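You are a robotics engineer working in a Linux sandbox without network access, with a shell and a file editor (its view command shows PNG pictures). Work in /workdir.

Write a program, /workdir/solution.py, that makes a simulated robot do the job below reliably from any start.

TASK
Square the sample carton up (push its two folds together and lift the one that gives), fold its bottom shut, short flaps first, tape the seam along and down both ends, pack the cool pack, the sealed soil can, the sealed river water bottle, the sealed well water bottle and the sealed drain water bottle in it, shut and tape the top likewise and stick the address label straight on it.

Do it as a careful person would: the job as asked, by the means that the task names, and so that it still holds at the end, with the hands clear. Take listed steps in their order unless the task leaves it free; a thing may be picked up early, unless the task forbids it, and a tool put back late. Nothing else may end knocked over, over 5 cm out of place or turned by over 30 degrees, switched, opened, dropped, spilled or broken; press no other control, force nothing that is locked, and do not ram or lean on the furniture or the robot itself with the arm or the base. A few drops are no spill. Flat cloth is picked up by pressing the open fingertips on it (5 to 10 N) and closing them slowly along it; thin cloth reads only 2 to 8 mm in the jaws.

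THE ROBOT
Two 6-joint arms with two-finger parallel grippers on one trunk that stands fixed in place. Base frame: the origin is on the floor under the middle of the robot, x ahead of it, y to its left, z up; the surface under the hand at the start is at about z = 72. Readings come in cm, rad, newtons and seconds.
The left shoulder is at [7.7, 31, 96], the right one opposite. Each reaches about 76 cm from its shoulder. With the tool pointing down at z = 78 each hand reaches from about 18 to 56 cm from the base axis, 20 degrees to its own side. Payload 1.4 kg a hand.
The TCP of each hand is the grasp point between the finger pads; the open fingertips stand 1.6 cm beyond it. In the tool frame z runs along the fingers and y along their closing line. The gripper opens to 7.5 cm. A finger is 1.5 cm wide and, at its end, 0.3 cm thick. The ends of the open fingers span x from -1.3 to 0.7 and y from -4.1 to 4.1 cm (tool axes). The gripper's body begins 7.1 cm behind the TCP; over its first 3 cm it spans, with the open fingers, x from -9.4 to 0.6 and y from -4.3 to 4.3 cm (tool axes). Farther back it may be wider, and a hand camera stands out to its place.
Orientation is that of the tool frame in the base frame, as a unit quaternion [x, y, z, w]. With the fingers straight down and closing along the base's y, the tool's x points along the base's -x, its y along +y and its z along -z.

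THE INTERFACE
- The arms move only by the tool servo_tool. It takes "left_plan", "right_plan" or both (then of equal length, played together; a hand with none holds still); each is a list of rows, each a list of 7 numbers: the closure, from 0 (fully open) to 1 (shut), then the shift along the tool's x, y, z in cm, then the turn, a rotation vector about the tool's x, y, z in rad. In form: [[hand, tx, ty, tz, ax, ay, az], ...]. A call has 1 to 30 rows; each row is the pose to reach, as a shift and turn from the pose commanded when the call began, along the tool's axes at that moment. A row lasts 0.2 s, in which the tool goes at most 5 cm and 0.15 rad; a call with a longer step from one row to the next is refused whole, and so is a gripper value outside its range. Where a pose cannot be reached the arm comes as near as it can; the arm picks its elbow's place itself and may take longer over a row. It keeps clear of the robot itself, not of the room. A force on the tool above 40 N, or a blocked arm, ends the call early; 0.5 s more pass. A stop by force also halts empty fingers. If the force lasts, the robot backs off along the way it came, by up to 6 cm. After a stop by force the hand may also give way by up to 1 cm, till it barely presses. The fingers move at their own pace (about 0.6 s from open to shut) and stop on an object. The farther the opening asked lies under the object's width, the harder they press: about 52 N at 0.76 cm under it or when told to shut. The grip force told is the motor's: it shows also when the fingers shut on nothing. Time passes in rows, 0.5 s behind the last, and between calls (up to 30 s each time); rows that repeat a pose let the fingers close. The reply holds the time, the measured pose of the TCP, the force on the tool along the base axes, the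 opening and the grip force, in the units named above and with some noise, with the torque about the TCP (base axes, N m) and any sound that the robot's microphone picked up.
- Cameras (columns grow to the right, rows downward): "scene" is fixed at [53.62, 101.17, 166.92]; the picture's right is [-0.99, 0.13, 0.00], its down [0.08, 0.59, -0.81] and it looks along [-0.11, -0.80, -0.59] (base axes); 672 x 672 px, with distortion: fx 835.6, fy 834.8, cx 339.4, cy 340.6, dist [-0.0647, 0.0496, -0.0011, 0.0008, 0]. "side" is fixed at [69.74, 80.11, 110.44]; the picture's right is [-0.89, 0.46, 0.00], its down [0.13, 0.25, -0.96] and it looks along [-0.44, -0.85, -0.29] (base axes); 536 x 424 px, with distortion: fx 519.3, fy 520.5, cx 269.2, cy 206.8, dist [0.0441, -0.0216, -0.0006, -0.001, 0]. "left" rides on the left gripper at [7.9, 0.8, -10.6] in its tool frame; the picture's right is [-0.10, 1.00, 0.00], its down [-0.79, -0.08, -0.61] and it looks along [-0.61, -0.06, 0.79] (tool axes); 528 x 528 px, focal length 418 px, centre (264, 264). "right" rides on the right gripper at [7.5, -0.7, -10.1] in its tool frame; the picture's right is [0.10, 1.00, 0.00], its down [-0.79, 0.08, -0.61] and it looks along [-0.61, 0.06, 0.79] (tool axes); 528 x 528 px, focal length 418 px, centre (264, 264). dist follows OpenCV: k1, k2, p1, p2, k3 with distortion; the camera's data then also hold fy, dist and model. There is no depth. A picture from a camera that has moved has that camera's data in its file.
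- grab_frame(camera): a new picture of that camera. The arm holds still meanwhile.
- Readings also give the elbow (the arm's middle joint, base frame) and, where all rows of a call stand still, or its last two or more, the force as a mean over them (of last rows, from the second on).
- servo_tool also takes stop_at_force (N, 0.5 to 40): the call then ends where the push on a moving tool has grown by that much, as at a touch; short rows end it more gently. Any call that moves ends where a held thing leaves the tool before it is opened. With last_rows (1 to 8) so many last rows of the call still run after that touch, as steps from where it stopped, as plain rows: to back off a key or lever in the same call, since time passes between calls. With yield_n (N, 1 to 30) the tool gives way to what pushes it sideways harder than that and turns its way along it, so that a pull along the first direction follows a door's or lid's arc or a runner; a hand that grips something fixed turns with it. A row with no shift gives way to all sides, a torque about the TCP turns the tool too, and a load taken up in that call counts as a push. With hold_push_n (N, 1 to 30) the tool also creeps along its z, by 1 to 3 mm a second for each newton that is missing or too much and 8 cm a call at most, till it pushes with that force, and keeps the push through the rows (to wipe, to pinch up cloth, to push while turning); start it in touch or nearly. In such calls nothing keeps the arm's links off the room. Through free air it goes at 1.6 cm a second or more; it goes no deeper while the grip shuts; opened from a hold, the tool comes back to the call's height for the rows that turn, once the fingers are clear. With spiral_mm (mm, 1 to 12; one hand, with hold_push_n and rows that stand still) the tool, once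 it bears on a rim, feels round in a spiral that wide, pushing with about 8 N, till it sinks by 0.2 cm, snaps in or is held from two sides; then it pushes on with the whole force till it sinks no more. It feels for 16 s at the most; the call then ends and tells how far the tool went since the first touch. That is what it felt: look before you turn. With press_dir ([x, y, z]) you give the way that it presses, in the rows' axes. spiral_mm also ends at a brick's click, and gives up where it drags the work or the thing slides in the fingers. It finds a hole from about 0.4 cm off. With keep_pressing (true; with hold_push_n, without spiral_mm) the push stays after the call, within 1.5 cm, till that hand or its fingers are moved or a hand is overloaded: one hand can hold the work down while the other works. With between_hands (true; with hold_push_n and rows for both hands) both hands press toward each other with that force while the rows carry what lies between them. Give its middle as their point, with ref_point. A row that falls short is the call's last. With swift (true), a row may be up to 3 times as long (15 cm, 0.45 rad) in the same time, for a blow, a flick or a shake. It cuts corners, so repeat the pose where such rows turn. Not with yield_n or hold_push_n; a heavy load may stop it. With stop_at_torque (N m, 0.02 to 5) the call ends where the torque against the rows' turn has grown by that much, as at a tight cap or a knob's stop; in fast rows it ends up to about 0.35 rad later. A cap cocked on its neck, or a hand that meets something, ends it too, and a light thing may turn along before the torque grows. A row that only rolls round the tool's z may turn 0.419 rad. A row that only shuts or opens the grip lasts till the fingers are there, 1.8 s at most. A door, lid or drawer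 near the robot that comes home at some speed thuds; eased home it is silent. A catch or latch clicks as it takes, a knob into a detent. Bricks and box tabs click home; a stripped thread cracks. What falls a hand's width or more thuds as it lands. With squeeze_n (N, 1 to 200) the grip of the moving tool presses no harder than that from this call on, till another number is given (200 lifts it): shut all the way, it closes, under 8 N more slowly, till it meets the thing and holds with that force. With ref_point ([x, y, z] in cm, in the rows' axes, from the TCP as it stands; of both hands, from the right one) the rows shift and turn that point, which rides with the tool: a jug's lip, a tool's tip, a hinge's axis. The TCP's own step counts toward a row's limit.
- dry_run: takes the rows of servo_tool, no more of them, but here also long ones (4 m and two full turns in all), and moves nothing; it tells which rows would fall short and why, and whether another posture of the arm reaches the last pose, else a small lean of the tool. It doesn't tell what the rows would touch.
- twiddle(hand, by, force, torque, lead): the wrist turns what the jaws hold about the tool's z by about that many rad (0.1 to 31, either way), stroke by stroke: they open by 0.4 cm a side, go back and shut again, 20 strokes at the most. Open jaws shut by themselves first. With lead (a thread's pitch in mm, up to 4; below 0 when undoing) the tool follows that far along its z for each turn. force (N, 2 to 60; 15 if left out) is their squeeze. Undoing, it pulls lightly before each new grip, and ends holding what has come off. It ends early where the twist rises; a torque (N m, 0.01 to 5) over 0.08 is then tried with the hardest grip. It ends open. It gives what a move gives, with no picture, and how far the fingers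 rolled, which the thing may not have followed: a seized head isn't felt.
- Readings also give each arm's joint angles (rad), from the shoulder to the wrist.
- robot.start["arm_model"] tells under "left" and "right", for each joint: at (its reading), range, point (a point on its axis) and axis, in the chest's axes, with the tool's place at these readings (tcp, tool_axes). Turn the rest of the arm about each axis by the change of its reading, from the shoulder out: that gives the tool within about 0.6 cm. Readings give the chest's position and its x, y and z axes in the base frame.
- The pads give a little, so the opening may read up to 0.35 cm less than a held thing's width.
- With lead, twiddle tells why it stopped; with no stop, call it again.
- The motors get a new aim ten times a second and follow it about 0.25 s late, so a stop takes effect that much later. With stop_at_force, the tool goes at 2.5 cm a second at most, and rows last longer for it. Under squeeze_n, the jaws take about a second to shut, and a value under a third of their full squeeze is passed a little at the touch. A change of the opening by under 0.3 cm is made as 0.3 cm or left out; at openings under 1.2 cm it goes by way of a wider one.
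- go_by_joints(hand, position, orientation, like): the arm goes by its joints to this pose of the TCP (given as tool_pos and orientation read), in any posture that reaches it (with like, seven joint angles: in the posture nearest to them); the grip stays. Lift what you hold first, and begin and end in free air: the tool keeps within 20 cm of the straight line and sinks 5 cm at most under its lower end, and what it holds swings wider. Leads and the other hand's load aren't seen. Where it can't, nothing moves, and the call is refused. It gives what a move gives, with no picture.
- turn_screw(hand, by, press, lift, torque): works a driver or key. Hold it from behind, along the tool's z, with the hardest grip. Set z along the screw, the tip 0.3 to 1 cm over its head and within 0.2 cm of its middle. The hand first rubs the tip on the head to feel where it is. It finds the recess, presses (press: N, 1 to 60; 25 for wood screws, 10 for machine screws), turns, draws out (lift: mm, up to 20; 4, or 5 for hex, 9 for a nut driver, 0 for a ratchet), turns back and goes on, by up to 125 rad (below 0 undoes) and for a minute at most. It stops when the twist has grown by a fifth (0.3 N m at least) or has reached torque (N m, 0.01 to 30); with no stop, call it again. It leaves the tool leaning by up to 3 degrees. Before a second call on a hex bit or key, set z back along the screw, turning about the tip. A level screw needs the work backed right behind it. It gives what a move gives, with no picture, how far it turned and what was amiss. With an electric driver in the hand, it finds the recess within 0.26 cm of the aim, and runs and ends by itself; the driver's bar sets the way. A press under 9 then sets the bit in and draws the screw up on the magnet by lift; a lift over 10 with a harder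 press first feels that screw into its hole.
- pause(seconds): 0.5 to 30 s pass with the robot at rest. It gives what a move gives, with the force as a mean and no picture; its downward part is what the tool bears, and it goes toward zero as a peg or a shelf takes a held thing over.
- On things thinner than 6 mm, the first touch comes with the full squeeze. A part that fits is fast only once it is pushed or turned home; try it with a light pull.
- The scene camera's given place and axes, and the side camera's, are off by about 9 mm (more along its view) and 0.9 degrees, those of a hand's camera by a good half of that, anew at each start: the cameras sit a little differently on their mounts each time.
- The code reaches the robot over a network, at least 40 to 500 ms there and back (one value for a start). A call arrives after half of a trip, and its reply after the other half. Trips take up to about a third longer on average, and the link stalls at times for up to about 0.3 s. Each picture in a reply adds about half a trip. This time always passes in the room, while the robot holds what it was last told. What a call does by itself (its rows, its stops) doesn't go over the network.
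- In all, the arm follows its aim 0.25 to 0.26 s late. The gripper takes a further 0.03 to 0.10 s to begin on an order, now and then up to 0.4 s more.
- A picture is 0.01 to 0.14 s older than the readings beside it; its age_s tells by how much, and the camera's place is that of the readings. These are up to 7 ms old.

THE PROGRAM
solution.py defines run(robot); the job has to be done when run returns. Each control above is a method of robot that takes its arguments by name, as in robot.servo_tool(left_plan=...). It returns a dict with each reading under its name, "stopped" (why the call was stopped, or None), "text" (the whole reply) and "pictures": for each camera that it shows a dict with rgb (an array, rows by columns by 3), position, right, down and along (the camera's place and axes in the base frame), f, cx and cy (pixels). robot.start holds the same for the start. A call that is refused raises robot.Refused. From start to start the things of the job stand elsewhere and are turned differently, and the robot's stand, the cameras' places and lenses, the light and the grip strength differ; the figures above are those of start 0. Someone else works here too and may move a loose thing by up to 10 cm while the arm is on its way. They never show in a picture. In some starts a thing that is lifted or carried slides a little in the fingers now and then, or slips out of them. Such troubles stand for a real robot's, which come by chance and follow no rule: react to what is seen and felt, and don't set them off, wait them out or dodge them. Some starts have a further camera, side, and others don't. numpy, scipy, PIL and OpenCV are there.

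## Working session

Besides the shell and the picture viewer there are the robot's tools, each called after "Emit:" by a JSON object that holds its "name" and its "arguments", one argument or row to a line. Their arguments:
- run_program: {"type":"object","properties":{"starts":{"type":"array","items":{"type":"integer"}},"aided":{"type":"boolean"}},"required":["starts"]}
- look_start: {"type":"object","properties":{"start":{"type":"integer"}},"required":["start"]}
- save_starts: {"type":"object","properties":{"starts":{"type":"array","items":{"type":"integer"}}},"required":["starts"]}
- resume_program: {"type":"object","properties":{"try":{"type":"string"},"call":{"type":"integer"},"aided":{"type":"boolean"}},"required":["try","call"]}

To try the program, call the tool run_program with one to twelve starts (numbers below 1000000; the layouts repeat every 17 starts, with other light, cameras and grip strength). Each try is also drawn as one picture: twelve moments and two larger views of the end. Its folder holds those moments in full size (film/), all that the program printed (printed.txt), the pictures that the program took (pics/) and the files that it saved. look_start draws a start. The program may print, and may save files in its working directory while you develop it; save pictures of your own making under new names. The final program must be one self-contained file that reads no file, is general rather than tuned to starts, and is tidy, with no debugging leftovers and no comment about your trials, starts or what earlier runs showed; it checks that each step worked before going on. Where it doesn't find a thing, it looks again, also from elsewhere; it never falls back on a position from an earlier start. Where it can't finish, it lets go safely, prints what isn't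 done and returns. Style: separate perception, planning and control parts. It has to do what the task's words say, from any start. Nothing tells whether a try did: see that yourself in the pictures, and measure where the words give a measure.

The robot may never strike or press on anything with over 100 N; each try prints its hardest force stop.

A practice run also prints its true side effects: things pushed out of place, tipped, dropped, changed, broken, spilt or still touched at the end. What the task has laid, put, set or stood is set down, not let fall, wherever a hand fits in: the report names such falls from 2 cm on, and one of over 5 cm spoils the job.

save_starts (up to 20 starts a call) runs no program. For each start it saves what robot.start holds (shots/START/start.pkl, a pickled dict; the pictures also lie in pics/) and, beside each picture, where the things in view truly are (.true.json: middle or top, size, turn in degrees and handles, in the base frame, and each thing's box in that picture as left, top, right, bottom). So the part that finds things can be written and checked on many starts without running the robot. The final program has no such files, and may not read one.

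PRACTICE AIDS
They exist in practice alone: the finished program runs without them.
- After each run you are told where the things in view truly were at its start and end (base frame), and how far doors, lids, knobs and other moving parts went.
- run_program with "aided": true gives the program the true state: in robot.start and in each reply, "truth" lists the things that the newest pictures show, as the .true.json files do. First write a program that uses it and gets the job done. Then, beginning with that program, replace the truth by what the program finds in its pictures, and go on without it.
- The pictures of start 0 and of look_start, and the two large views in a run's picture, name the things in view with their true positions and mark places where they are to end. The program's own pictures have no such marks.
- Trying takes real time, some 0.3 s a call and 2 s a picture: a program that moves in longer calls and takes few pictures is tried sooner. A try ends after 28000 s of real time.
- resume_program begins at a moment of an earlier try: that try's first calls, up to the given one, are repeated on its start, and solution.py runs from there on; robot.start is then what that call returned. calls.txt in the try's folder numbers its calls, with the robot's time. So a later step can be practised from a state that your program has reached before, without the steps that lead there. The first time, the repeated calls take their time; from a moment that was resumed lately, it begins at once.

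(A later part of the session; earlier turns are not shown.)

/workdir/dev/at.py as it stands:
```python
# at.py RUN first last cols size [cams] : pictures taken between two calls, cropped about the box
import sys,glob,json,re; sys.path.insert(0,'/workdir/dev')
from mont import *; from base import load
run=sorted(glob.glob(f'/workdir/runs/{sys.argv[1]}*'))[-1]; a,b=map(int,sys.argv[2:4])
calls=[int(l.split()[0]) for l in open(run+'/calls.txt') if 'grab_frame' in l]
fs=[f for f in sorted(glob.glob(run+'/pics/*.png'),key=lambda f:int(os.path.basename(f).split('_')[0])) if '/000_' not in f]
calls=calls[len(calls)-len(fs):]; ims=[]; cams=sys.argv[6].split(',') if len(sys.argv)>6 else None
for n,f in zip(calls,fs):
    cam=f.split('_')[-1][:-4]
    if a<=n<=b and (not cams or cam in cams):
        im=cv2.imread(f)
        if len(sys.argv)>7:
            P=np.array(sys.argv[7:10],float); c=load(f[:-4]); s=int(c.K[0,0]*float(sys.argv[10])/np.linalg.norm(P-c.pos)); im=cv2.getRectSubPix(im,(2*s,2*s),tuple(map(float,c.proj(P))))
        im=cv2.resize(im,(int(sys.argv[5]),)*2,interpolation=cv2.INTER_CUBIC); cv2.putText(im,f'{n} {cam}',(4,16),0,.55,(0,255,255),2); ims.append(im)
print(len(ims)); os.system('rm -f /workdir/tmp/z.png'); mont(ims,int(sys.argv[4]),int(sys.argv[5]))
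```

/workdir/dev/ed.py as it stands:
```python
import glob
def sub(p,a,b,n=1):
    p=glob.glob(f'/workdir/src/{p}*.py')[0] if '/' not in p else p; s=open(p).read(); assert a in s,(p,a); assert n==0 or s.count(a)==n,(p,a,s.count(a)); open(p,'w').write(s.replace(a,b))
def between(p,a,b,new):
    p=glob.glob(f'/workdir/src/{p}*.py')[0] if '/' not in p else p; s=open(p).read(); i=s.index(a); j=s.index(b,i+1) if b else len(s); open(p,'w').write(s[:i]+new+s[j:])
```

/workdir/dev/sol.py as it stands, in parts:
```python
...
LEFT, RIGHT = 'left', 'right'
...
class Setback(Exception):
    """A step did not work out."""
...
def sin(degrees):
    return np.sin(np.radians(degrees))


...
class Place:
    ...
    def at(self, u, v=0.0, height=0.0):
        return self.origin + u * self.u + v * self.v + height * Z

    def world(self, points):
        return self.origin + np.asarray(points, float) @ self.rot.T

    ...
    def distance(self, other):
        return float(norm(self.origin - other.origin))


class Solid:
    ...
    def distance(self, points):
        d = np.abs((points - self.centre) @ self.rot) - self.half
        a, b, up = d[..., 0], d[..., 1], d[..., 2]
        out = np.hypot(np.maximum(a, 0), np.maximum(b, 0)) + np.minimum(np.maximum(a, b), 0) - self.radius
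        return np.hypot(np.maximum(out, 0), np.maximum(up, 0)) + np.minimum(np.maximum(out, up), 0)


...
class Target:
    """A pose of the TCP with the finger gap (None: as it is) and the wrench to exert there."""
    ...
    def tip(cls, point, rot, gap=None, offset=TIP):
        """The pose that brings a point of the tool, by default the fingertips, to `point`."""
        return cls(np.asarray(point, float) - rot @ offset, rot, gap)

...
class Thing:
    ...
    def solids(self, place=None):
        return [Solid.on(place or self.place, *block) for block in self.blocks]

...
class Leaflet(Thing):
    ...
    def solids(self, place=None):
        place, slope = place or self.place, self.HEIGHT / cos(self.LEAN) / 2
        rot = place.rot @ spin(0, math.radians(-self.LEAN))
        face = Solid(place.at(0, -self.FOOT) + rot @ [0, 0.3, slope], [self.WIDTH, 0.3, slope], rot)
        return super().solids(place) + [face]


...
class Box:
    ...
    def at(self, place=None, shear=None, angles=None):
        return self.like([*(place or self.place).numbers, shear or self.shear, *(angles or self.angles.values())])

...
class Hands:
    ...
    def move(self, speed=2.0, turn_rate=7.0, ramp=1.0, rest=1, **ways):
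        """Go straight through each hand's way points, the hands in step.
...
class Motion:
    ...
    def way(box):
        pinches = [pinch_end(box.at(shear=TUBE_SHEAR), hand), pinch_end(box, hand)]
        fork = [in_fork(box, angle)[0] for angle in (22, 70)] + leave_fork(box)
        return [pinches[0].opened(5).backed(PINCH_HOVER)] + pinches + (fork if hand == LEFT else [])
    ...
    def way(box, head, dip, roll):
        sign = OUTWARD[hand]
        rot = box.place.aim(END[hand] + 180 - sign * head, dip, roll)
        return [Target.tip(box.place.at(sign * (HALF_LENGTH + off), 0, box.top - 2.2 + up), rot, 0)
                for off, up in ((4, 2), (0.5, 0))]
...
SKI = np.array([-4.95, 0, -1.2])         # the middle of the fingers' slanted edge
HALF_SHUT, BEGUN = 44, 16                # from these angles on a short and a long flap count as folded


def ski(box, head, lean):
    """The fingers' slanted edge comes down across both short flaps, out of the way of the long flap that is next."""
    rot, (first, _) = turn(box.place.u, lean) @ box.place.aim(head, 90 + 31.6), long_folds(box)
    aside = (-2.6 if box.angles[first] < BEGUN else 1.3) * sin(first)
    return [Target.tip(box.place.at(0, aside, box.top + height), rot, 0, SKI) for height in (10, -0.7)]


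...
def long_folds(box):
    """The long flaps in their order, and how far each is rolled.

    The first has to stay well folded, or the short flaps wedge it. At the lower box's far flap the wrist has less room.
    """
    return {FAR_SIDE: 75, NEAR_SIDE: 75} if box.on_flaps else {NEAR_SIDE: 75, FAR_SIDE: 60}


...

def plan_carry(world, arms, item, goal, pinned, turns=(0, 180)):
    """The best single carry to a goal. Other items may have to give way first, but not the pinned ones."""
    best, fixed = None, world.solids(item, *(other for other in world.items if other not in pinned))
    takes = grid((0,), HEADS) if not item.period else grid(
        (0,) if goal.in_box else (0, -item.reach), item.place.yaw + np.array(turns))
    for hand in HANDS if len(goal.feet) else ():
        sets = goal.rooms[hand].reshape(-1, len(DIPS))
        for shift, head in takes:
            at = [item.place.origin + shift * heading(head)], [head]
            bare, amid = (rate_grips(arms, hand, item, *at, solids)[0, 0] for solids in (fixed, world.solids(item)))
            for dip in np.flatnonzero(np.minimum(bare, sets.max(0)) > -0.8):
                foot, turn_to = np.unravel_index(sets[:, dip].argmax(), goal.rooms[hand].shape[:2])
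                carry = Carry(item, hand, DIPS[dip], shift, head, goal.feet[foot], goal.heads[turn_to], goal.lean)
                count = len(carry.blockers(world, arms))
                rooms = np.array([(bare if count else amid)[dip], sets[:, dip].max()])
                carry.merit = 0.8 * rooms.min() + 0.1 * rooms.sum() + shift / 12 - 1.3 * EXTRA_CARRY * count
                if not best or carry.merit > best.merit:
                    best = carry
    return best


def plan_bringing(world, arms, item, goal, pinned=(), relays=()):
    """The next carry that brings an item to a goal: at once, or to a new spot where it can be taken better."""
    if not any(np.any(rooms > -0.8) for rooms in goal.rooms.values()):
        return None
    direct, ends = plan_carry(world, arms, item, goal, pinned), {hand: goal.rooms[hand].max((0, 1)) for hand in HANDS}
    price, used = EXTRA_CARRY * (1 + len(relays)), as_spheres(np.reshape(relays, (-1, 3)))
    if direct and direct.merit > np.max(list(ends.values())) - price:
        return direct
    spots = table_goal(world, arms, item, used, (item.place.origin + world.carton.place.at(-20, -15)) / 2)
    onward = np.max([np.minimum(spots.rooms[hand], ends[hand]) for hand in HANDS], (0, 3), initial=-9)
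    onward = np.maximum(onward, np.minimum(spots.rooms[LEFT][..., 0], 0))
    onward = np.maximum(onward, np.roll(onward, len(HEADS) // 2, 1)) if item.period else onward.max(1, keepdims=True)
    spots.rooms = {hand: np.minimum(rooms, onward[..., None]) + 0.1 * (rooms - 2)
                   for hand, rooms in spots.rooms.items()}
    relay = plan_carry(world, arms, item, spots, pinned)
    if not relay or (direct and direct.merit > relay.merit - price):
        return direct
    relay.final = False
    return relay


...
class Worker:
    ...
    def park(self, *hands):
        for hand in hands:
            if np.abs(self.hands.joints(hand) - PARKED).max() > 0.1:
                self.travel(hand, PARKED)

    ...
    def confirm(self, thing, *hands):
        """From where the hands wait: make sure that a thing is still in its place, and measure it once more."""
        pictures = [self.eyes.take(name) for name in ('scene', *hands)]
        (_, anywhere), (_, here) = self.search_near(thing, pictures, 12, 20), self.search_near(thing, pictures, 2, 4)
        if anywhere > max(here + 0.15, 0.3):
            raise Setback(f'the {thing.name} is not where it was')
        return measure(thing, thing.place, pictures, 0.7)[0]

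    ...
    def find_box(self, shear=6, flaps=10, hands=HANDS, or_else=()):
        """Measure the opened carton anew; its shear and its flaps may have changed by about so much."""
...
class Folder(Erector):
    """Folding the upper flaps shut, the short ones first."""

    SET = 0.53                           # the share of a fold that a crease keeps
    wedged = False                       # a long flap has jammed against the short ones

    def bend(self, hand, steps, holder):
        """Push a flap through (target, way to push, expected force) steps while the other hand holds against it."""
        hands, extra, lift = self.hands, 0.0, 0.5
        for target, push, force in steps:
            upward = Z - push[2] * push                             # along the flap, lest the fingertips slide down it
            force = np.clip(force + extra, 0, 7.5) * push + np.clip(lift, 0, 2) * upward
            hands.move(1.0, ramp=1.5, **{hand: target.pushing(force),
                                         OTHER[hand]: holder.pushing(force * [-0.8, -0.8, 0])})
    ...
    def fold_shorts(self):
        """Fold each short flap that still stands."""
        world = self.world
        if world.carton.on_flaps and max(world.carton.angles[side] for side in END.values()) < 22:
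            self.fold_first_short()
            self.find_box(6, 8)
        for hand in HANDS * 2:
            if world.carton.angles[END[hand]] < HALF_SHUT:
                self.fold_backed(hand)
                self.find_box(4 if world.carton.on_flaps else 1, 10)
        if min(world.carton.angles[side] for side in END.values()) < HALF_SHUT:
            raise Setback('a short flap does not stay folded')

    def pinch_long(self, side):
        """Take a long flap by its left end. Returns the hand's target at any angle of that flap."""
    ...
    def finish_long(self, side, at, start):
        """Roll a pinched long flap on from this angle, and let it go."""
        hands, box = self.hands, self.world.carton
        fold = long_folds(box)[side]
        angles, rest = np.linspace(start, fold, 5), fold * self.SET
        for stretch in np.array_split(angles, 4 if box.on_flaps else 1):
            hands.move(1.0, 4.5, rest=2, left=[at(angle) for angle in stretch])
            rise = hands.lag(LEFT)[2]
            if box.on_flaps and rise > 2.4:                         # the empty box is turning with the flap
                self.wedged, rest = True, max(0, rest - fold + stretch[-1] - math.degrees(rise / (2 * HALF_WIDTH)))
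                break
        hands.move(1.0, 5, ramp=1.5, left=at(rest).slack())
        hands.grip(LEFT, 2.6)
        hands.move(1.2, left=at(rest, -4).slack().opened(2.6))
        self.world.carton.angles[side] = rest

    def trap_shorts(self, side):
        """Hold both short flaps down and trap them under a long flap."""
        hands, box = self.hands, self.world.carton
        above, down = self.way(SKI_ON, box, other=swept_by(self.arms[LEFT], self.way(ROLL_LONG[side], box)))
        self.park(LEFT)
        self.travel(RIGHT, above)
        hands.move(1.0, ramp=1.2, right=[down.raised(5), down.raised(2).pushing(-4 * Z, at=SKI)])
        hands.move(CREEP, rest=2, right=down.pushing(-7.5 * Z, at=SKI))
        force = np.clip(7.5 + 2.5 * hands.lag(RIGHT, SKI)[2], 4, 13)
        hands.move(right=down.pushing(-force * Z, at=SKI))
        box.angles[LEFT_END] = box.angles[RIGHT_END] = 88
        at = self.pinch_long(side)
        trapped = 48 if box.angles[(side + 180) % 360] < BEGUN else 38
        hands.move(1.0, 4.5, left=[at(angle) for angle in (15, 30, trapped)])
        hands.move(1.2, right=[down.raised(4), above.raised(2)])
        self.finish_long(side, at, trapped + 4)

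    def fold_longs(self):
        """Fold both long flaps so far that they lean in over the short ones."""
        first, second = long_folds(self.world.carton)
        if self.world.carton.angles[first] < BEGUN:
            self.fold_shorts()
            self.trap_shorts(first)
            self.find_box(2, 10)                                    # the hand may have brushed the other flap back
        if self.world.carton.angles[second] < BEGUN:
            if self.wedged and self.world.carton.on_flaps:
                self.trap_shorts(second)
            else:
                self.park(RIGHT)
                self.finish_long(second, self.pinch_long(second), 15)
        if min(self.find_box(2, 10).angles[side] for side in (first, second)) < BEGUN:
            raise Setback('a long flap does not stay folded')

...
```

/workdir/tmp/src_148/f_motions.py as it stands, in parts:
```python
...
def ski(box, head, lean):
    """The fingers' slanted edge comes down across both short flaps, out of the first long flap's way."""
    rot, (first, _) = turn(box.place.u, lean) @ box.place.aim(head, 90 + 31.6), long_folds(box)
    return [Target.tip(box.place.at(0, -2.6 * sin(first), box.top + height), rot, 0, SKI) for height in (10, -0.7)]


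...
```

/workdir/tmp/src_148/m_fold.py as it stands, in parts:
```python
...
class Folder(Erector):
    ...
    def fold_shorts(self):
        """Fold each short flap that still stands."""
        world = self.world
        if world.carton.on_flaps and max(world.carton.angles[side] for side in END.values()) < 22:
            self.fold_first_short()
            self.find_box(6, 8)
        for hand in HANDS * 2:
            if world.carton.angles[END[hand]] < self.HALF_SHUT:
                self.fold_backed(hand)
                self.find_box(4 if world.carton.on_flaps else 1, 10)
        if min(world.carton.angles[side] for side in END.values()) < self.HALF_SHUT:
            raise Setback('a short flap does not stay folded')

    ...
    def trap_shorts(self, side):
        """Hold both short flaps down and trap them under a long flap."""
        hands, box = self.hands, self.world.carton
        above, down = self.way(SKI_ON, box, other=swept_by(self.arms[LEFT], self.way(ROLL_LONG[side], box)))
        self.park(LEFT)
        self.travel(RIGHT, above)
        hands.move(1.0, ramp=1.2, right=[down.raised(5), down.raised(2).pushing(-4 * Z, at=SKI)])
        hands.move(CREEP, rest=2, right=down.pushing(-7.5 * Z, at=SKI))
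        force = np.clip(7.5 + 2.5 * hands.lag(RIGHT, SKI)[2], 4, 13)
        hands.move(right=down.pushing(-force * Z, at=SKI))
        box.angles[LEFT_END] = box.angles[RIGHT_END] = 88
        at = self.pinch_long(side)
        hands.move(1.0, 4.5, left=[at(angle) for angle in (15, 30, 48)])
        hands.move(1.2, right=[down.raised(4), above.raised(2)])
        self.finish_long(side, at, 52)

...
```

```bash
cd /workdir; ls runs/149_start140 runs/150* 2>/dev/null; cut -c1-170 runs/149_start140/log.txt | grep -v "withdraw\|park" | tail -60; echo ======; awk '/== checkpoint [0-9]+ 5 /,/== checkpoint [0-9]+ 6 /' runs/151_start140/log.txt | cut -c1-170 | grep -v "withdraw\|park"
```

```text
runs/149_start140:
calls.txt
film
film.png
pics
printed.txt
solution.py
======
== checkpoint 191 5 fold the short bottom flaps  cpu=2 t=478
#194 trap_shorts:3228 R 23,-18,103 e-0.1,-0.3,-0.2 a4 g0.0 
#195 trap_shorts:3228 R 34,-13,101 e0.0,-0.1,0.0 a0 g0.0 
#196 trap_shorts:3229 R 34,-13,92 e-0.3,0.1,0.9 a2 g0.0 F0,0,-4 
   T [32.3, -21.3, 85.1] yaw -61 tilt 90 | Lb=71
#197 trap_shorts:3230 R 34,-13,90 e-0.4,-0.1,-0.0 a3 g0.0 F0,0,-8 
   T [31.8, -21.6, 85.1] yaw -62 tilt 90 | Fb=-3 Ft=2 Lb=95
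#198 trap_shorts:3232 R 34,-13,90 e-0.5,-0.1,-0.0 a2 g0.0 F0,0,-7 
#199 pinch_long:3195 L 39,0,96 e-0.1,-0.1,-0.1 a0 g4.5 
#200 pinch_long:3196 L 42,-5,96 e-0.0,-0.0,0.0 a1 g4.5 
#201 pinch_long:3197 L 42,-5,96 e-0.2,-0.1,0.1 a0 g0.3 
   T [31.9, -21.5, 85.1] yaw -62 tilt 90 | Bb=1
#202 trap_shorts:3236 L 38,-7,94 e-0.2,-0.1,0.2 a1 g0.3 F0,0,-4 
   T [31.9, -21.6, 85.1] yaw -62 tilt 90 | Bb=48
#203 trap_shorts:3237 R 34,-13,103 e0.1,-0.1,-0.2 a1 g0.0 
   T [32.0, -21.6, 85.1] yaw -62 tilt 90 | Lb=85 Rb=89
#204 finish_long:3213 L 38,-7,93 e-0.2,-0.2,0.2 a1 g0.3 F0,0,-4 
   T [32.1, -21.7, 85.1] yaw -61 tilt 90 | Bb=58
#205 finish_long:3213 L 38,-7,93 e-0.2,-0.2,0.2 a1 g0.3 F0,0,-4 
   T [32.1, -21.6, 85.1] yaw -61 tilt 90 | Bb=64 Lb=87
#206 finish_long:3213 L 37,-8,92 e-0.2,-0.2,0.1 a1 g0.3 F0,0,-4 
   T [32.1, -21.7, 85.1] yaw -61 tilt 90 | Bb=70
#207 finish_long:3213 L 37,-8,92 e-0.2,-0.2,0.1 a2 g0.3 F0,0,-4 
   T [32.1, -21.6, 85.1] yaw -61 tilt 90 | Bb=76
#208 finish_long:3218 L 39,-7,95 e0.1,-0.1,0.2 a1 g0.3 
   T [32.6, -21.6, 85.2] yaw -61 tilt 90 | Bb=40 Bt=2 Lb=84
#209 finish_long:3219 L 39,-7,95 e0.0,0.0,-0.0 a0 g2.6 
   T [32.5, -21.7, 85.1] yaw -61 tilt 90 | Bb=38
#210 finish_long:3220 L 36,-1,95 e-0.0,0.1,-0.3 a0 g2.6 
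#212 look_at:2639 R 26,-20,104 e-0.4,0.1,-0.2 a4 g7.5 
#213 look_at:2639 R 30,-16,113 e-0.1,-0.1,0.1 a0 g7.5 
   box  [ 39.5 -17.  -59.4  87.5  86.4  37.6  84.3  -1. ] err [-0.3  1.   1.6 -0.4 -2.5 -0.5  1.3  0.5] 0.93
#217 pinch_long:3195 L 25,-8,96 e0.1,0.0,-0.4 a0 g4.5 
   T [32.5, -21.7, 85.1] yaw -61 tilt 90 | Ft=0
#218 pinch_long:3196 L 28,-14,96 e0.1,0.1,-0.1 a0 g4.5 
#219 pinch_long:3197 L 28,-14,96 e0.1,0.0,-0.0 a0 g0.2 
   T [32.5, -21.7, 85.1] yaw -61 tilt 90 | Fb=-1
#220 finish_long:3213 L 31,-12,95 e-0.1,-0.1,0.1 a1 g0.2 F0,0,-4 
   T [32.4, -21.8, 85.2] yaw -62 tilt 90 | Bb=28 Bw=90 Fb=29 Lw=90 Rb=84
#221 finish_long:3213 L 32,-11,94 e-0.1,-0.0,0.1 a0 g0.2 F0,0,-4 
   T [32.5, -21.7, 85.2] yaw -62 tilt 90 | Fb=45 Lb=87
#222 finish_long:3213 L 32,-11,93 e-0.1,0.0,0.1 a1 g0.2 F0,0,-4 
   T [32.5, -21.6, 85.1] yaw -62 tilt 90 | Bb=30 Fb=60 Rb=87
#223 finish_long:3213 L 33,-11,92 e-0.2,0.1,0.1 a1 g0.2 F0,0,-4 
   T [32.5, -21.5, 85.1] yaw -62 tilt 90 | Bw=92 Fb=76 Lb=89 Lw=88
#224 finish_long:3218 L 31,-12,95 e0.1,-0.1,0.0 a1 g0.2 
   T [32.5, -21.7, 85.1] yaw -61 tilt 90 | Fb=41
#225 finish_long:3219 L 31,-12,95 e0.0,-0.1,-0.1 a0 g2.6 
   T [32.5, -21.8, 85.1] yaw -61 tilt 90 | Fb=38
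#226 finish_long:3220 L 28,-6,95 e-0.0,0.1,-0.3 a1 g2.6 
#228 look_at:2639 R 34,-18,109 e-0.1,-0.0,-0.1 a0 g7.5 
#229 look_at:2639 R 31,-13,110 e-0.1,-0.0,-0.0 a0 g7.5 
   box  [ 39.5 -17.  -60.   87.4  85.5  29.1  80.8  37.8] err [-0.3  1.1  1.  -0.8 -2.2 -0.9 -7.2  0.2] 0.92
#232 look_at:2639 R 30,-12,109 e0.0,0.1,-0.2 a0 g7.5 
   box  [ 39.5 -17.  -59.9  87.3  85.9  29.3  80.2  37.8] err [-0.3  1.1  1.1 -0.9 -1.8 -0.7 -7.8  0.2] 0.92
   off addre[-0.7  1.8  1.3] cool [-0.9  1.6  1.8] soil [-0.9  1.4  0. ] well [-1.   1.3  0. ] drain[-1.3  1.2  0. ]
== checkpoint 233 6 fold the long bottom flaps  cpu=2 t=584cut: runs/149_start140/log.txt: No such file or directory
```

```bash
cd /workdir/dev; python3 - <<'EOF'
from ed import *
sub('f_',"""    \"\"\"The fingers' slanted edge comes down across both short flaps, out of the way of the long flap that is next.\"\"\"""","""    \"\"\"The fingers' slanted edge comes down across both short flaps, out of the first long flap's way.\"\"\"""")
sub('f_',"""    aside = (-2.6 if box.angles[first] < BEGUN else 1.3) * sin(first)
    return [Target.tip(box.place.at(0, aside, box.top + height), rot, 0, SKI) for height in (10, -0.7)]
""","""    return [Target.tip(box.place.at(0, -2.6 * sin(first), box.top + height), rot, 0, SKI) for height in (10, -0.7)]
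""")
sub('f_',"HALF_SHUT, BEGUN = 44, 16                # from these angles on a short and a long flap count as folded\n","")
sub('m_',"    wedged = False                       # a long flap has jammed against the short ones\n","    HALF_SHUT, BEGUN = 44, 16            # from these angles on a short and a long flap count as folded\n    wedged = False                       # a long flap has jammed against the short ones\n")
sub('m_',"< HALF_SHUT","< self.HALF_SHUT",2)
sub('m_',"""        trapped = 48 if box.angles[(side + 180) % 360] < BEGUN else 38
        hands.move(1.0, 4.5, left=[at(angle) for angle in (15, 30, trapped)])
""","""        hands.move(1.0, 4.5, left=[at(angle) for angle in (15, 30, 48)])
""")
sub('m_',"self.finish_long(side, at, trapped + 4)","self.finish_long(side, at, 52)")
sub('m_',"""        self.world.carton.angles[side] = rest

    def trap""","""        self.world.carton.angles[side] = rest
        if self.wedged:
            raise Setback('a long flap jams against the short ones')

    def trap""")
s=open('/workdir/src/m_fold.py').read()
a=s.index("        first, second = long_folds(self.world.carton)\n"); b=s.index("            raise Setback('a long flap does not stay folded')")
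s=s[:a]+"""        world, (first, second) = self.world, long_folds(self.world.carton)
        anew, self.wedged = self.wedged and world.carton.angles[second] < self.BEGUN, False
        if anew or world.carton.angles[first] < self.BEGUN:
            self.fold_shorts()
            self.trap_shorts(first)
            self.find_box(2, 10)                                    # the hand may have brushed the other flap back
        if world.carton.angles[second] < self.BEGUN:
            self.park(RIGHT)
            self.finish_long(second, self.pinch_long(second), 15)
        if min(self.find_box(2, 10).angles[side] for side in (first, second)) < self.BEGUN:
"""+s[b:]
open('/workdir/src/m_fold.py','w').write(s)
EOF
./build; grep -n "BEGUN\|HALF_SHUT" sol.py; cd ..; awk '/== checkpoint 45 /,/== checkpoint 226 /' runs/151_start154/log.txt | cut -c1-150 | grep -v "withdraw\|park\|^   T" | head -90; python3 dev/at.py 151_start154 46 110 6 280
```

```text
3110:    HALF_SHUT, BEGUN = 44, 16            # from these angles on a short and a long flap count as folded
3182:            if world.carton.angles[END[hand]] < self.HALF_SHUT:
3185:        if min(world.carton.angles[side] for side in END.values()) < self.HALF_SHUT:
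3243:        anew, self.wedged = self.wedged and world.carton.angles[second] < self.BEGUN, False
3244:        if anew or world.carton.angles[first] < self.BEGUN:
3248:        if world.carton.angles[second] < self.BEGUN:
3251:        if min(self.find_box(2, 10).angles[side] for side in (first, second)) < self.BEGUN:
== checkpoint 45 1 find everything on the table  cpu=16 t=112
#47 look_at:2639 R 9,-53,94 e0.0,0.3,-0.1 a0 g7.5 
   find tape gun [  1.7 -47.8 326.8] err [ 0.6 -0.6  1.8] [0.89, 0.5]
#49 grasp_gun:3299 R 10,-58,82 e-0.1,0.6,-0.2 a1 g4.6 
#50 grasp_gun:3299 R 10,-58,81 e-0.1,0.6,-0.4 a1 g4.6 
#51 grasp_gun:3299 R 10,-58,81 e0.1,-0.5,0.0 a0 g4.6 
Setback while trying to make room: the tape gun is not where it was
#55 let_go:3723 L 36,51,112 e-0.1,0.1,0.1 a0 g7.5 | R 10,-58,81 e0.1,-0.5,0.0 a1 g4.6 
#60 look_at:2639 R 19,-29,92 e-0.1,0.1,0.2 a0 g7.5 
   box  [  24.9  -15.8 -123.3    3.4   -0.    -0.    -1.4    2. ] err [-0.1  0.1  1.7  1.4 -0.  -0.  -1.4  2. ] 0.97
#63 look_at:2639 R 18,-28,92 e-0.1,0.2,-0.0 a0 g7.5 
   find carton [  24.8  -15.9 -123.1] err [-0.2  0.   1.9] [1.09, 1.02]
#66 look_at:2639 R 8,-51,91 e-0.0,0.0,-0.2 a1 g7.5 
   find tape gun [  1.7 -47.9 326.8] err [ 0.6 -0.7  1.8] [0.84, 0.49]
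#68 grasp_gun:3299 R 11,-59,80 e0.0,0.3,-0.2 a0 g4.6 
Setback while trying to make room: the tape gun is not where it was
#72 let_go:3723 L 36,51,112 e-0.2,0.1,0.2 a0 g7.5 | R 11,-59,80 e0.0,0.3,-0.2 a0 g4.6 
#77 look_at:2639 R 19,-30,91 e0.0,0.3,-0.0 a1 g7.5 
   box  [  24.9  -15.8 -123.3    3.6    0.     0.    -1.2    2. ] err [-0.1  0.1  1.7  1.6  0.   0.  -1.2  2. ] 0.98
#80 look_at:2639 R 19,-30,92 e0.0,0.4,-0.1 a0 g7.5 
   find carton [  24.8  -15.9 -122.9] err [-0.2  0.   2.1] [1.09, 1.05]
#83 look_at:2639 R 9,-50,93 e0.0,0.2,-0.1 a0 g7.5 
   find tape gun [  1.7 -47.9 326.7] err [ 0.6 -0.7  1.7] [0.85, 0.53]
#85 grasp_gun:3299 R 10,-58,81 e0.1,-0.0,-0.1 a0 g4.6 
Setback while trying to make room: the tape gun is not where it was
#89 let_go:3723 L 36,51,112 e-0.2,0.1,0.2 a0 g7.5 | R 10,-58,81 e0.1,-0.0,-0.1 a0 g4.6 
#94 look_at:2639 R 21,-31,90 e0.3,0.2,-0.0 a0 g7.5 
   box  [  25.   -15.7 -122.9    2.5   -0.    -0.    -2.2    2.7] err [-0.   0.2  2.1  0.5 -0.  -0.  -2.2  2.7] 1.07
#97 look_at:2639 R 20,-28,93 e0.2,0.1,-0.0 a0 g7.5 
   find carton [  24.8  -15.9 -122.9] err [-0.2  0.   2.1] [1.09, 1.03]
#100 look_at:2639 R 10,-51,96 e-0.3,0.2,-0.1 a1 g7.5 
   find tape gun [  1.6 -47.9 326.7] err [ 0.5 -0.7  1.7] [0.86, 0.51]
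#102 grasp_gun:3299 R 10,-57,83 e-0.0,0.2,0.0 a0 g4.6 
#103 grasp_gun:3299 R 10,-58,81 e0.1,0.1,-0.1 a0 g4.6 
Setback while trying to make room: the tape gun is not where it was
#107 let_go:3723 L 36,51,112 e-0.2,0.1,0.2 a1 g7.5 | R 10,-58,81 e0.1,0.1,-0.1 a0 g4.6 
#113 look_at:2639 R 18,-30,92 e0.1,-0.1,0.1 a0 g7.5 
   box  [  24.9  -15.8 -123.1    2.7    0.    -0.    -1.2    1.9] err [-0.1  0.1  1.9  0.7  0.  -0.  -1.2  1.9] 1.03
#116 look_at:2639 R 17,-28,92 e-0.1,-0.1,0.1 a0 g7.5 
   find carton [  24.8  -15.9 -123.1] err [-0.2  0.   1.9] [1.1, 1.01]
#119 look_at:2639 R 8,-52,94 e0.1,0.0,-0.1 a1 g7.5 
   find tape gun [  1.8 -47.9 327.3] err [ 0.7 -0.7  2.3] [0.84, 0.5]
#121 grasp_gun:3299 R 11,-58,81 e0.0,0.1,-0.1 a0 g4.6 
#124 descend:825 R 11,-59,76 e-0.1,0.1,-0.1 a1 g4.6 
#125 descend:827 R 11,-59,74 e-0.1,0.1,-0.0 a1 g4.6 
#126 grasp_gun:3303 R 11,-59,74 e-0.1,0.1,-0.1 a0 g2.4 
#127 shift_gun:3316 R 10,-57,74 e-0.1,0.3,-0.1 a1 g2.4 
#128 release_gun:3309 R 10,-57,74 e-0.0,0.4,-0.1 a1 g4.6 
#129 release_gun:3310 R 10,-57,81 e0.3,-0.0,-0.1 a0 g4.6 
#131 look_at:2639 R 6,-45,95 e0.1,0.0,0.1 a1 g7.5 
   find tape gun [ -1.7 -49.9 348.1] err [ 0.7 -1.   1.1] [0.73, 0.59]
#133 grasp_gun:3299 R -14,-49,79 e0.1,0.1,-0.0 a1 g4.4 
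#136 descend:825 R -14,-49,74 e0.3,0.3,0.1 a1 g4.4 
#137 descend:826 R -14,-49,74 e-0.1,-0.0,-0.0 a1 g4.4 
#138 descend:827 R -14,-49,73 e-0.2,-0.2,0.2 a1 g4.4 
#139 grasp_gun:3303 R -14,-49,73 e-0.3,-0.6,0.2 a1 g2.2 
#140 shift_gun:3316 R -17,-52,73 e2.3,2.4,0.4 a7 g2.2 
#141 shift_gun:3317 R -17,-52,73 e2.2,2.4,0.4 a7 g2.2 
#142 release_gun:3309 R -17,-52,73 e2.5,3.3,0.6 a9 g4.3 
#143 release_gun:3310 R -17,-52,80 e-0.6,-0.4,-0.5 a2 g4.4 
#145 look_at:2639 R -2,-45,96 e0.3,-0.3,-0.1 a1 g7.5 
   find tape gun [ -2.3 -51.9 353.5] err [ 0.9 -1.1  1.5] [0.65, 0.44]
carry well water bottle left 90 0.0 0 [46. 16. 72.] 60 2.2 True
#150 take_item:2818 L 35,-3,87 e-0.5,-0.1,-0.0 a0 g4.8 
#152 descend:825 L 35,-3,79 e-0.2,-0.2,0.0 a0 g4.8 
#153 descend:827 L 35,-3,78 e-0.2,-0.3,0.1 a0 g4.8 
#154 take_item:2839 L 35,-3,78 e-0.3,-0.2,0.0 a0 g3.0 
#155 take_item:2843 L 35,-3,87 e-0.2,-0.1,-0.7 a0 g3.0 
#156 set_item:2852 L 46,16,87 e0.0,0.2,-0.3 a1 g3.0 
#157 set_item:2853 L 46,16,79 e0.0,0.1,0.2 a0 g3.0 
#158 set_item:2859 L 46,16,77 e0.0,0.1,0.2 a1 g3.0 
#159 set_item:2864 L 46,16,78 e-0.2,0.1,-0.1 a1 g3.0 
#160 set_item:2865 L 46,16,78 e-0.2,0.1,-0.1 a1 g4.8 
#161 set_item:2867 L 46,16,87 e-0.2,0.2,-0.2 a1 g4.8 
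carry cool pack right 40 -3.1999999999999997 54 [ 60. -32.  72.] 0 -0.2 True
#164 take_item:2818 R 35,4,80 e0.4,-0.4,0.2 a0 g7.0 
#165 take_item:2818 R 35,4,80 e0.3,-0.0,0.2 a1 g7.0 
#169 descend:825 R 38,7,74 e0.1,0.0,0.1 a1 g7.0 
#170 descend:827 R 38,7,73 e0.1,0.1,0.0 a1 g7.0 
#171 take_item:2839 R 38,7,73 e0.1,0.1,0.1 a1 g5.2 
#172 take_item:2843 R 38,7,82 e0.2,0.1,-0.2 a1 g5.2 
#173 set_item:2852 R 57,-32,82 e0.5,-0.8,0.3 a0 g5.2 
#174 set_item:2852 R 57,-32,82 e0.0,0.1,-0.2 a0 g5.2 
#175 set_item:2853 R 57,-32,74 e0.5,0.1,0.8 a1 g2.1 STOP stopped in row 6 (right hand): the held thing left the tool; the commanded pose is now the
Trying again: stopped in row 6 (right hand): the held thing left the tool; the commanded pose is now the measured one
#176 regain:2880 R 58,-32,75 e-0.2,0.6,-0.1 a0 g7.0 
#177 regain:2881 R 58,-32,83 e-0.2,0.8,-0.5 a0 g7.0 
#179 look_at:2639 R 52,-29,88 e-0.1,0.0,-0.3 a0 g7.5 
#180 anchor right [-0.1  0.  -0.2] None 
   find cool pack [ 59.5 -31.7   3.1] err [-0.   0.9  2.1] [0.73, 0.89]
32
```

View /workdir/tmp/z.png

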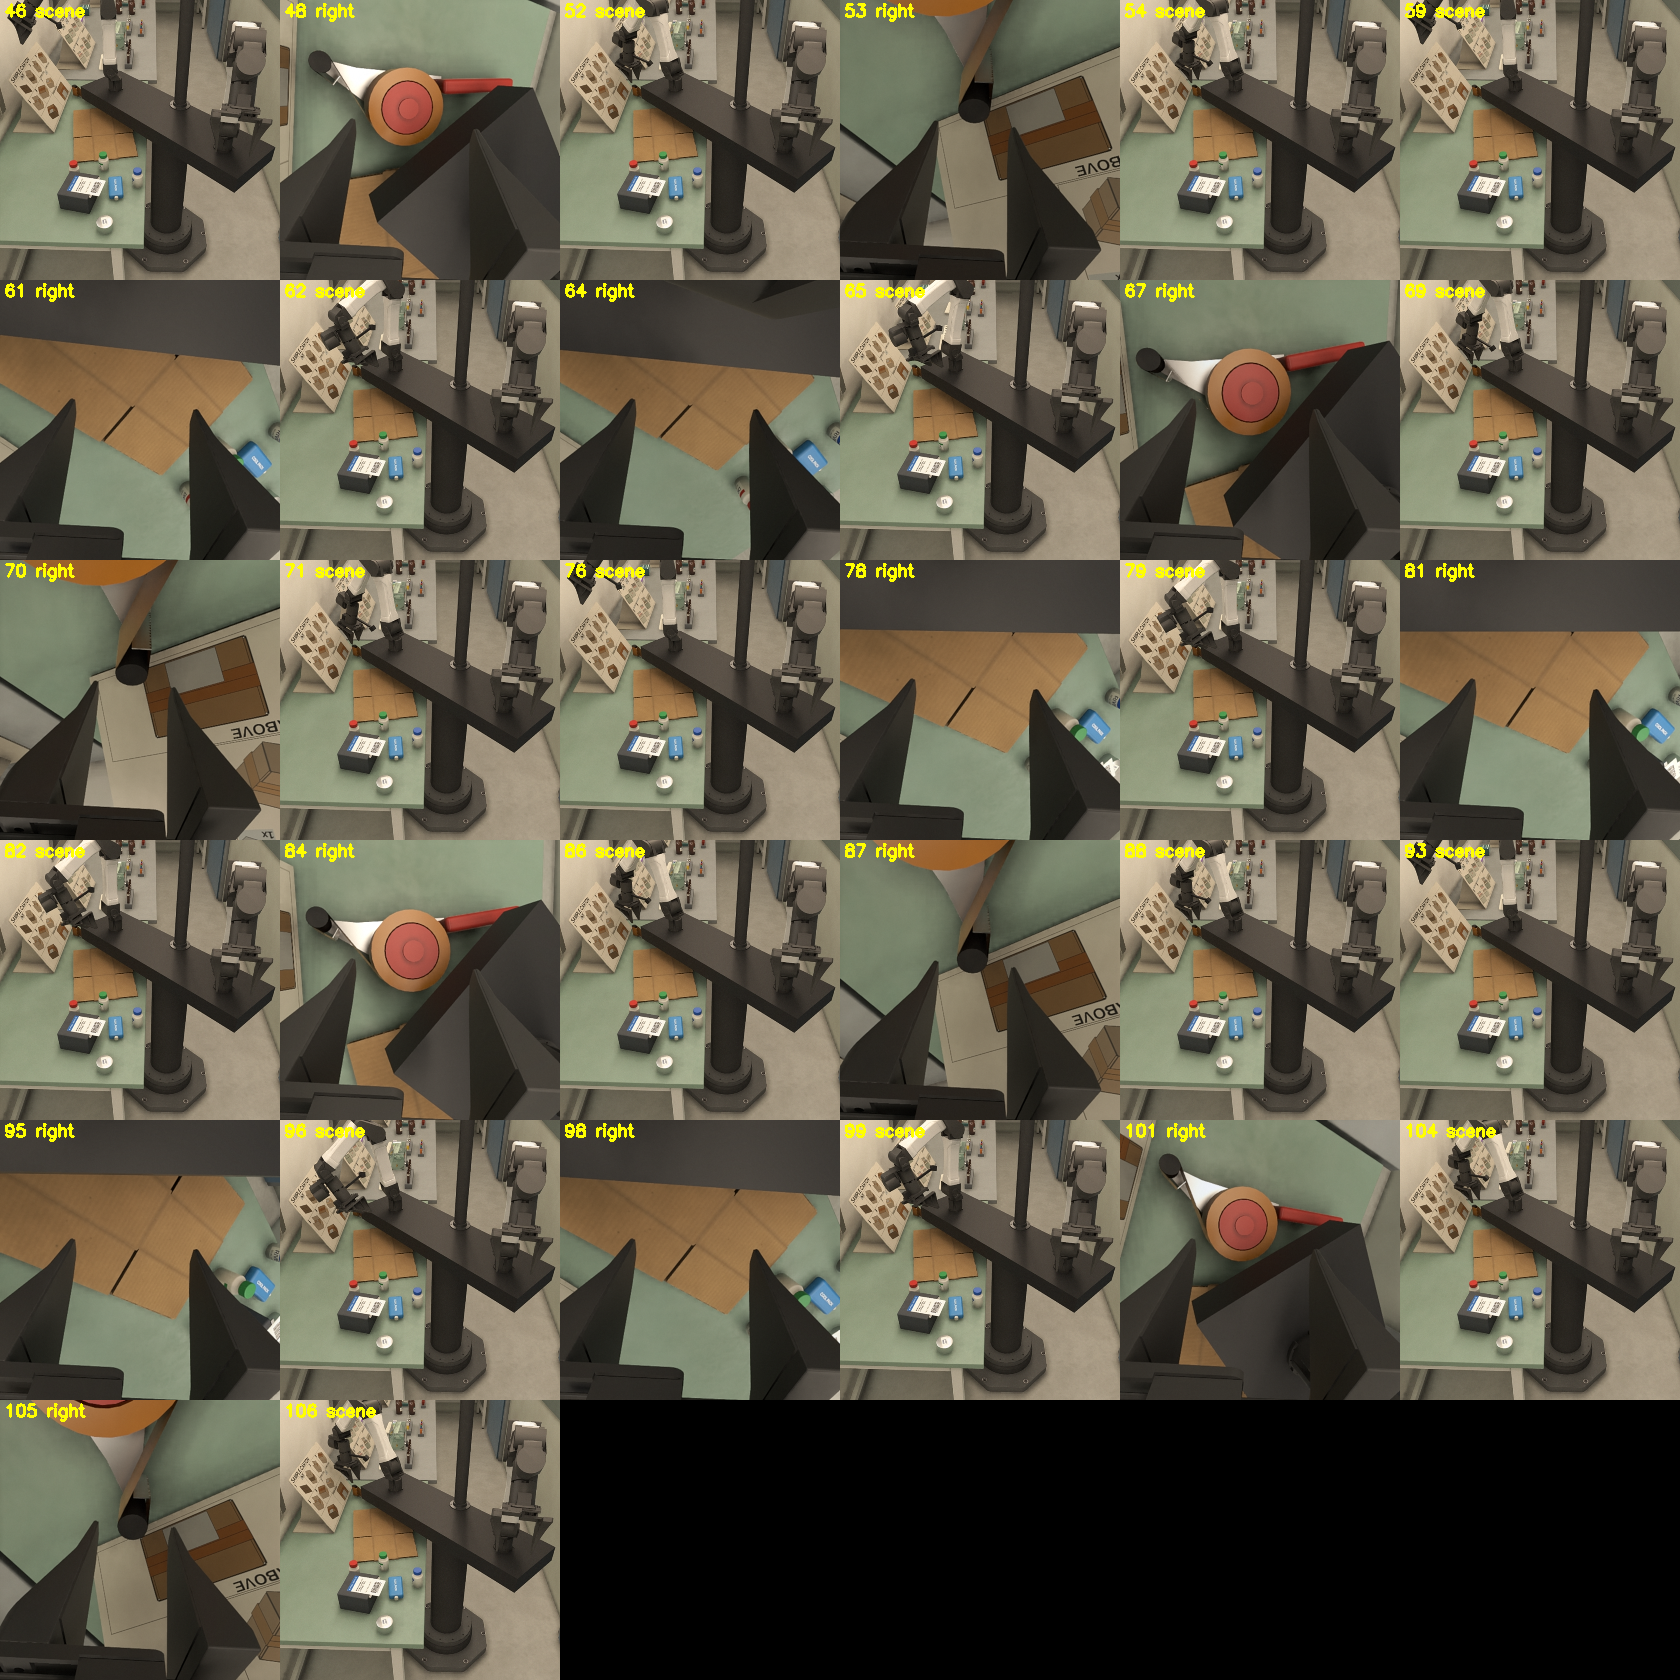

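```bash
cd /workdir; grep -n "confirm(" src/*.py; dev/show Thing grasp_gun confirm_box | head -90; cat tmp/m3.py
```

```text
src/j_worker.py:222:    def confirm(self, thing, *hands):
src/k_items.py:17:            place = glancing and gauge(item, place or item.place, picture) or place or self.confirm(item, hand)
src/l_erect.py:35:            self.confirm(flat, *HANDS)
src/l_erect.py:69:        self.confirm(self.world.flat, *HANDS)
src/n_tape.py:23:        gun.place = self.confirm(gun, RIGHT)
src/p_label.py:35:        feeder.place = self.confirm(feeder, LEFT)
# b_things.py
class Thing:
    """A rigid thing on the table.
    pattern: groups of (points, the classes seen there), by which it is searched for.
    outlines: (convex pieces, their classes, the classes beside them), by which it is measured.
    blocks: (u range, v range, heights, rounding) that it fills.
    period: the turn that brings it onto itself; 0 if it is round.
    """
    def __init__(self, name, pattern, outlines, blocks, period):
        self.name, self.pattern, self.outlines, self.blocks, self.period = name, pattern, outlines, blocks, period
        self.radius = max(math.hypot(np.abs(us).max(), np.abs(vs).max()) + extra for us, vs, _, extra in blocks)
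        self.is_long = self.radius > 12                             # a part may lie out of sight under the robot's beam
        self.place = None
    def solids(self, place=None):
        return [Solid.on(place or self.place, *block) for block in self.blocks]
    def forms(self):
        """The thing in each of the ways in which it may rest on the table."""
        return [self]
# j_worker.py
    def confirm_box(self, *hands, flaps=0):
        """From where the hands wait: make sure that the carton is still in its place."""
        box = self.world.carton
        seen, _ = self.locate([box], [self.eyes.take(name) for name in ('scene', *hands)], [3, 3, 6, 0] + [flaps] * 4)
        if seen.place.distance(box.place) > 1.8 or abs(seen.place.yaw - box.place.yaw) > 7:
            raise Setback('the carton is not where it was')
        return seen
# n_tape.py
    def grasp_gun(self, hold):
        hands, gun = self.hands, self.world.gun
        self.travel(RIGHT, on_gun(gun.place, hold).raised(6.5))
        gun.place = self.confirm(gun, RIGHT)
        grip = on_gun(gun.place, hold)
        hands.descend(RIGHT, grip.raised(4), grip)
        hands.grip(RIGHT, 0)
        if abs(hold.gap - 2.2 - hands.gap(RIGHT)) > 0.5:
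            raise Setback('the tape gun is not in the fingers')
import cv2,numpy as np,sys,glob
rows=[]
for d in sorted(glob.glob(f'/workdir/runs/{sys.argv[1]}_*')):
    a,b=cv2.imread(d+'/ends7.png'),cv2.imread(d+'/ends12.png')
    if b is None: continue
    im=cv2.resize(np.hstack([a,b]),None,fx=.55,fy=.55,interpolation=cv2.INTER_AREA); cv2.putText(im,d.split('_')[-1],(5,15),0,.5,(0,255,255),2); rows.append(im)
rows+= [0*rows[0]]*(len(rows)%2)
cv2.imwrite('/workdir/tmp/z.png',np.vstack([np.hstack(rows[i:i+2]) for i in range(0,len(rows),2)]))
```

```bash
cd /workdir/dev; python3 - <<'EOF'
from ed import *
sub('b_things',"        self.place = None\n\n    def solids(self, place=None):","        self.place = None\n        self.doubted_at = None                                      # where it last seemed to have gone from\n\n    def solids(self, place=None):")
sub('j_',"""        if anywhere > max(here + 0.15, 0.3):
            raise Setback(f'the {thing.name} is not where it was')
""","""        refuted = thing.doubted_at and thing.doubted_at.distance(thing.place) < 1       # it was found there again
        if anywhere > max(here + 0.15, 0.3) and not refuted:
            thing.doubted_at = thing.place
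            raise Setback(f'the {thing.name} is not where it was')
""")
sub('h_',"def plan_carry(world, arms, item, goal, pinned, turns=(0, 180)):","def plan_carry(world, arms, item, goal, pinned, turns=(0, 180), least_room=-0.8):")
sub('h_',"np.minimum(bare, sets.max(0)) > -0.8)","np.minimum(bare, sets.max(0)) > least_room)")
sub('h_',"""    relay = plan_carry(world, arms, item, spots, pinned)
    if not relay or""","""    relay = plan_carry(world, arms, item, spots, pinned)
    if not relay and not direct:
        relay = plan_carry(world, arms, item, spots, pinned, least_room=-1.4)
    if not relay or""")
EOF
./build; ./show Place FlatCarton Flat 2>/dev/null | head -70; grep -n "\.place = \|\.place\.origin\[" sol.py | head -40; cd ../tmp; python3 m3.py 151
```

```text
# a_geometry.py
class Place:
    """A position and direction on the table, with level axes u and v."""
    def __init__(self, x=0.0, y=0.0, yaw=0.0):
        self.origin = np.array([x, y, TABLE_Z], float)
        self.yaw = float(yaw)
        self.rot = spin(2, math.radians(yaw))
        self.u, self.v = self.rot[:, 0], self.rot[:, 1]
    @property
    def numbers(self):
        return np.array([*self.origin[:2], self.yaw])
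    def at(self, u, v=0.0, height=0.0):
        return self.origin + u * self.u + v * self.v + height * Z
    def world(self, points):
        return self.origin + np.asarray(points, float) @ self.rot.T
    def local(self, points):
        return (np.asarray(points, float) - self.origin) @ self.rot
    def aim(self, head, dip, roll=0):
        return aim(self.yaw + head, dip, roll)
    def moved(self, u=0.0, v=0.0, yaw=0.0):
        return Place(*self.at(u, v)[:2], self.yaw + yaw)
    def toward(self, other, share):
        step = other.numbers - self.numbers
        return Place(*(self.numbers + share * np.array([step[0], step[1], wrap(step[2])])))
    def distance(self, other):
        return float(norm(self.origin - other.origin))
413:        self.place = None
454:        other.place = self.place
1347:    place, score = survey.search(thing, yaws, norm(survey.points - thing.place.origin[:2]) < 6)
1386:            thing.place = Place(*numbers)
2655:            bottle.place = consensus(bottle, singles)
2656:        world.carton.place = Survey(pictures, (35, -5), 65).search(world.carton, np.arange(-195, -14, 6))[0]
2757:                    thing.place = place
2798:            world.flat.place = box.place
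2826:            moved, item.place = norm((place.origin - item.place.origin)[:2]), place
2864:        item.place = Place(*carry.foot[:2], carry.set_head + carry.pick_yaw - carry.pick_head)
2865:        item.place.origin[2] = carry.foot[2]
2882:            item.place = Place(*hands.pose(hand).pos[:2], item.place.yaw)
2977:            flat.place = path[len(ways[LEFT]) - 1]
3303:        gun.place = self.confirm(gun, RIGHT)
3311:        self.world.gun.place = place
3370:        self.world.gun.place = Place(*pose.point(in_hand(GUN_GRIP, ZERO))[:2], yaw)
3612:            feeder.place = place
3614:        feeder.place = measure(feeder, feeder.place, pictures)[0]
3625:        feeder.place = self.confirm(feeder, LEFT)[ WARN:0@0.058] global loadsave.cpp:275 findDecoder imread_('/workdir/runs/151_start144/ends12.png'): can't open/read file: check file path/integrity
```

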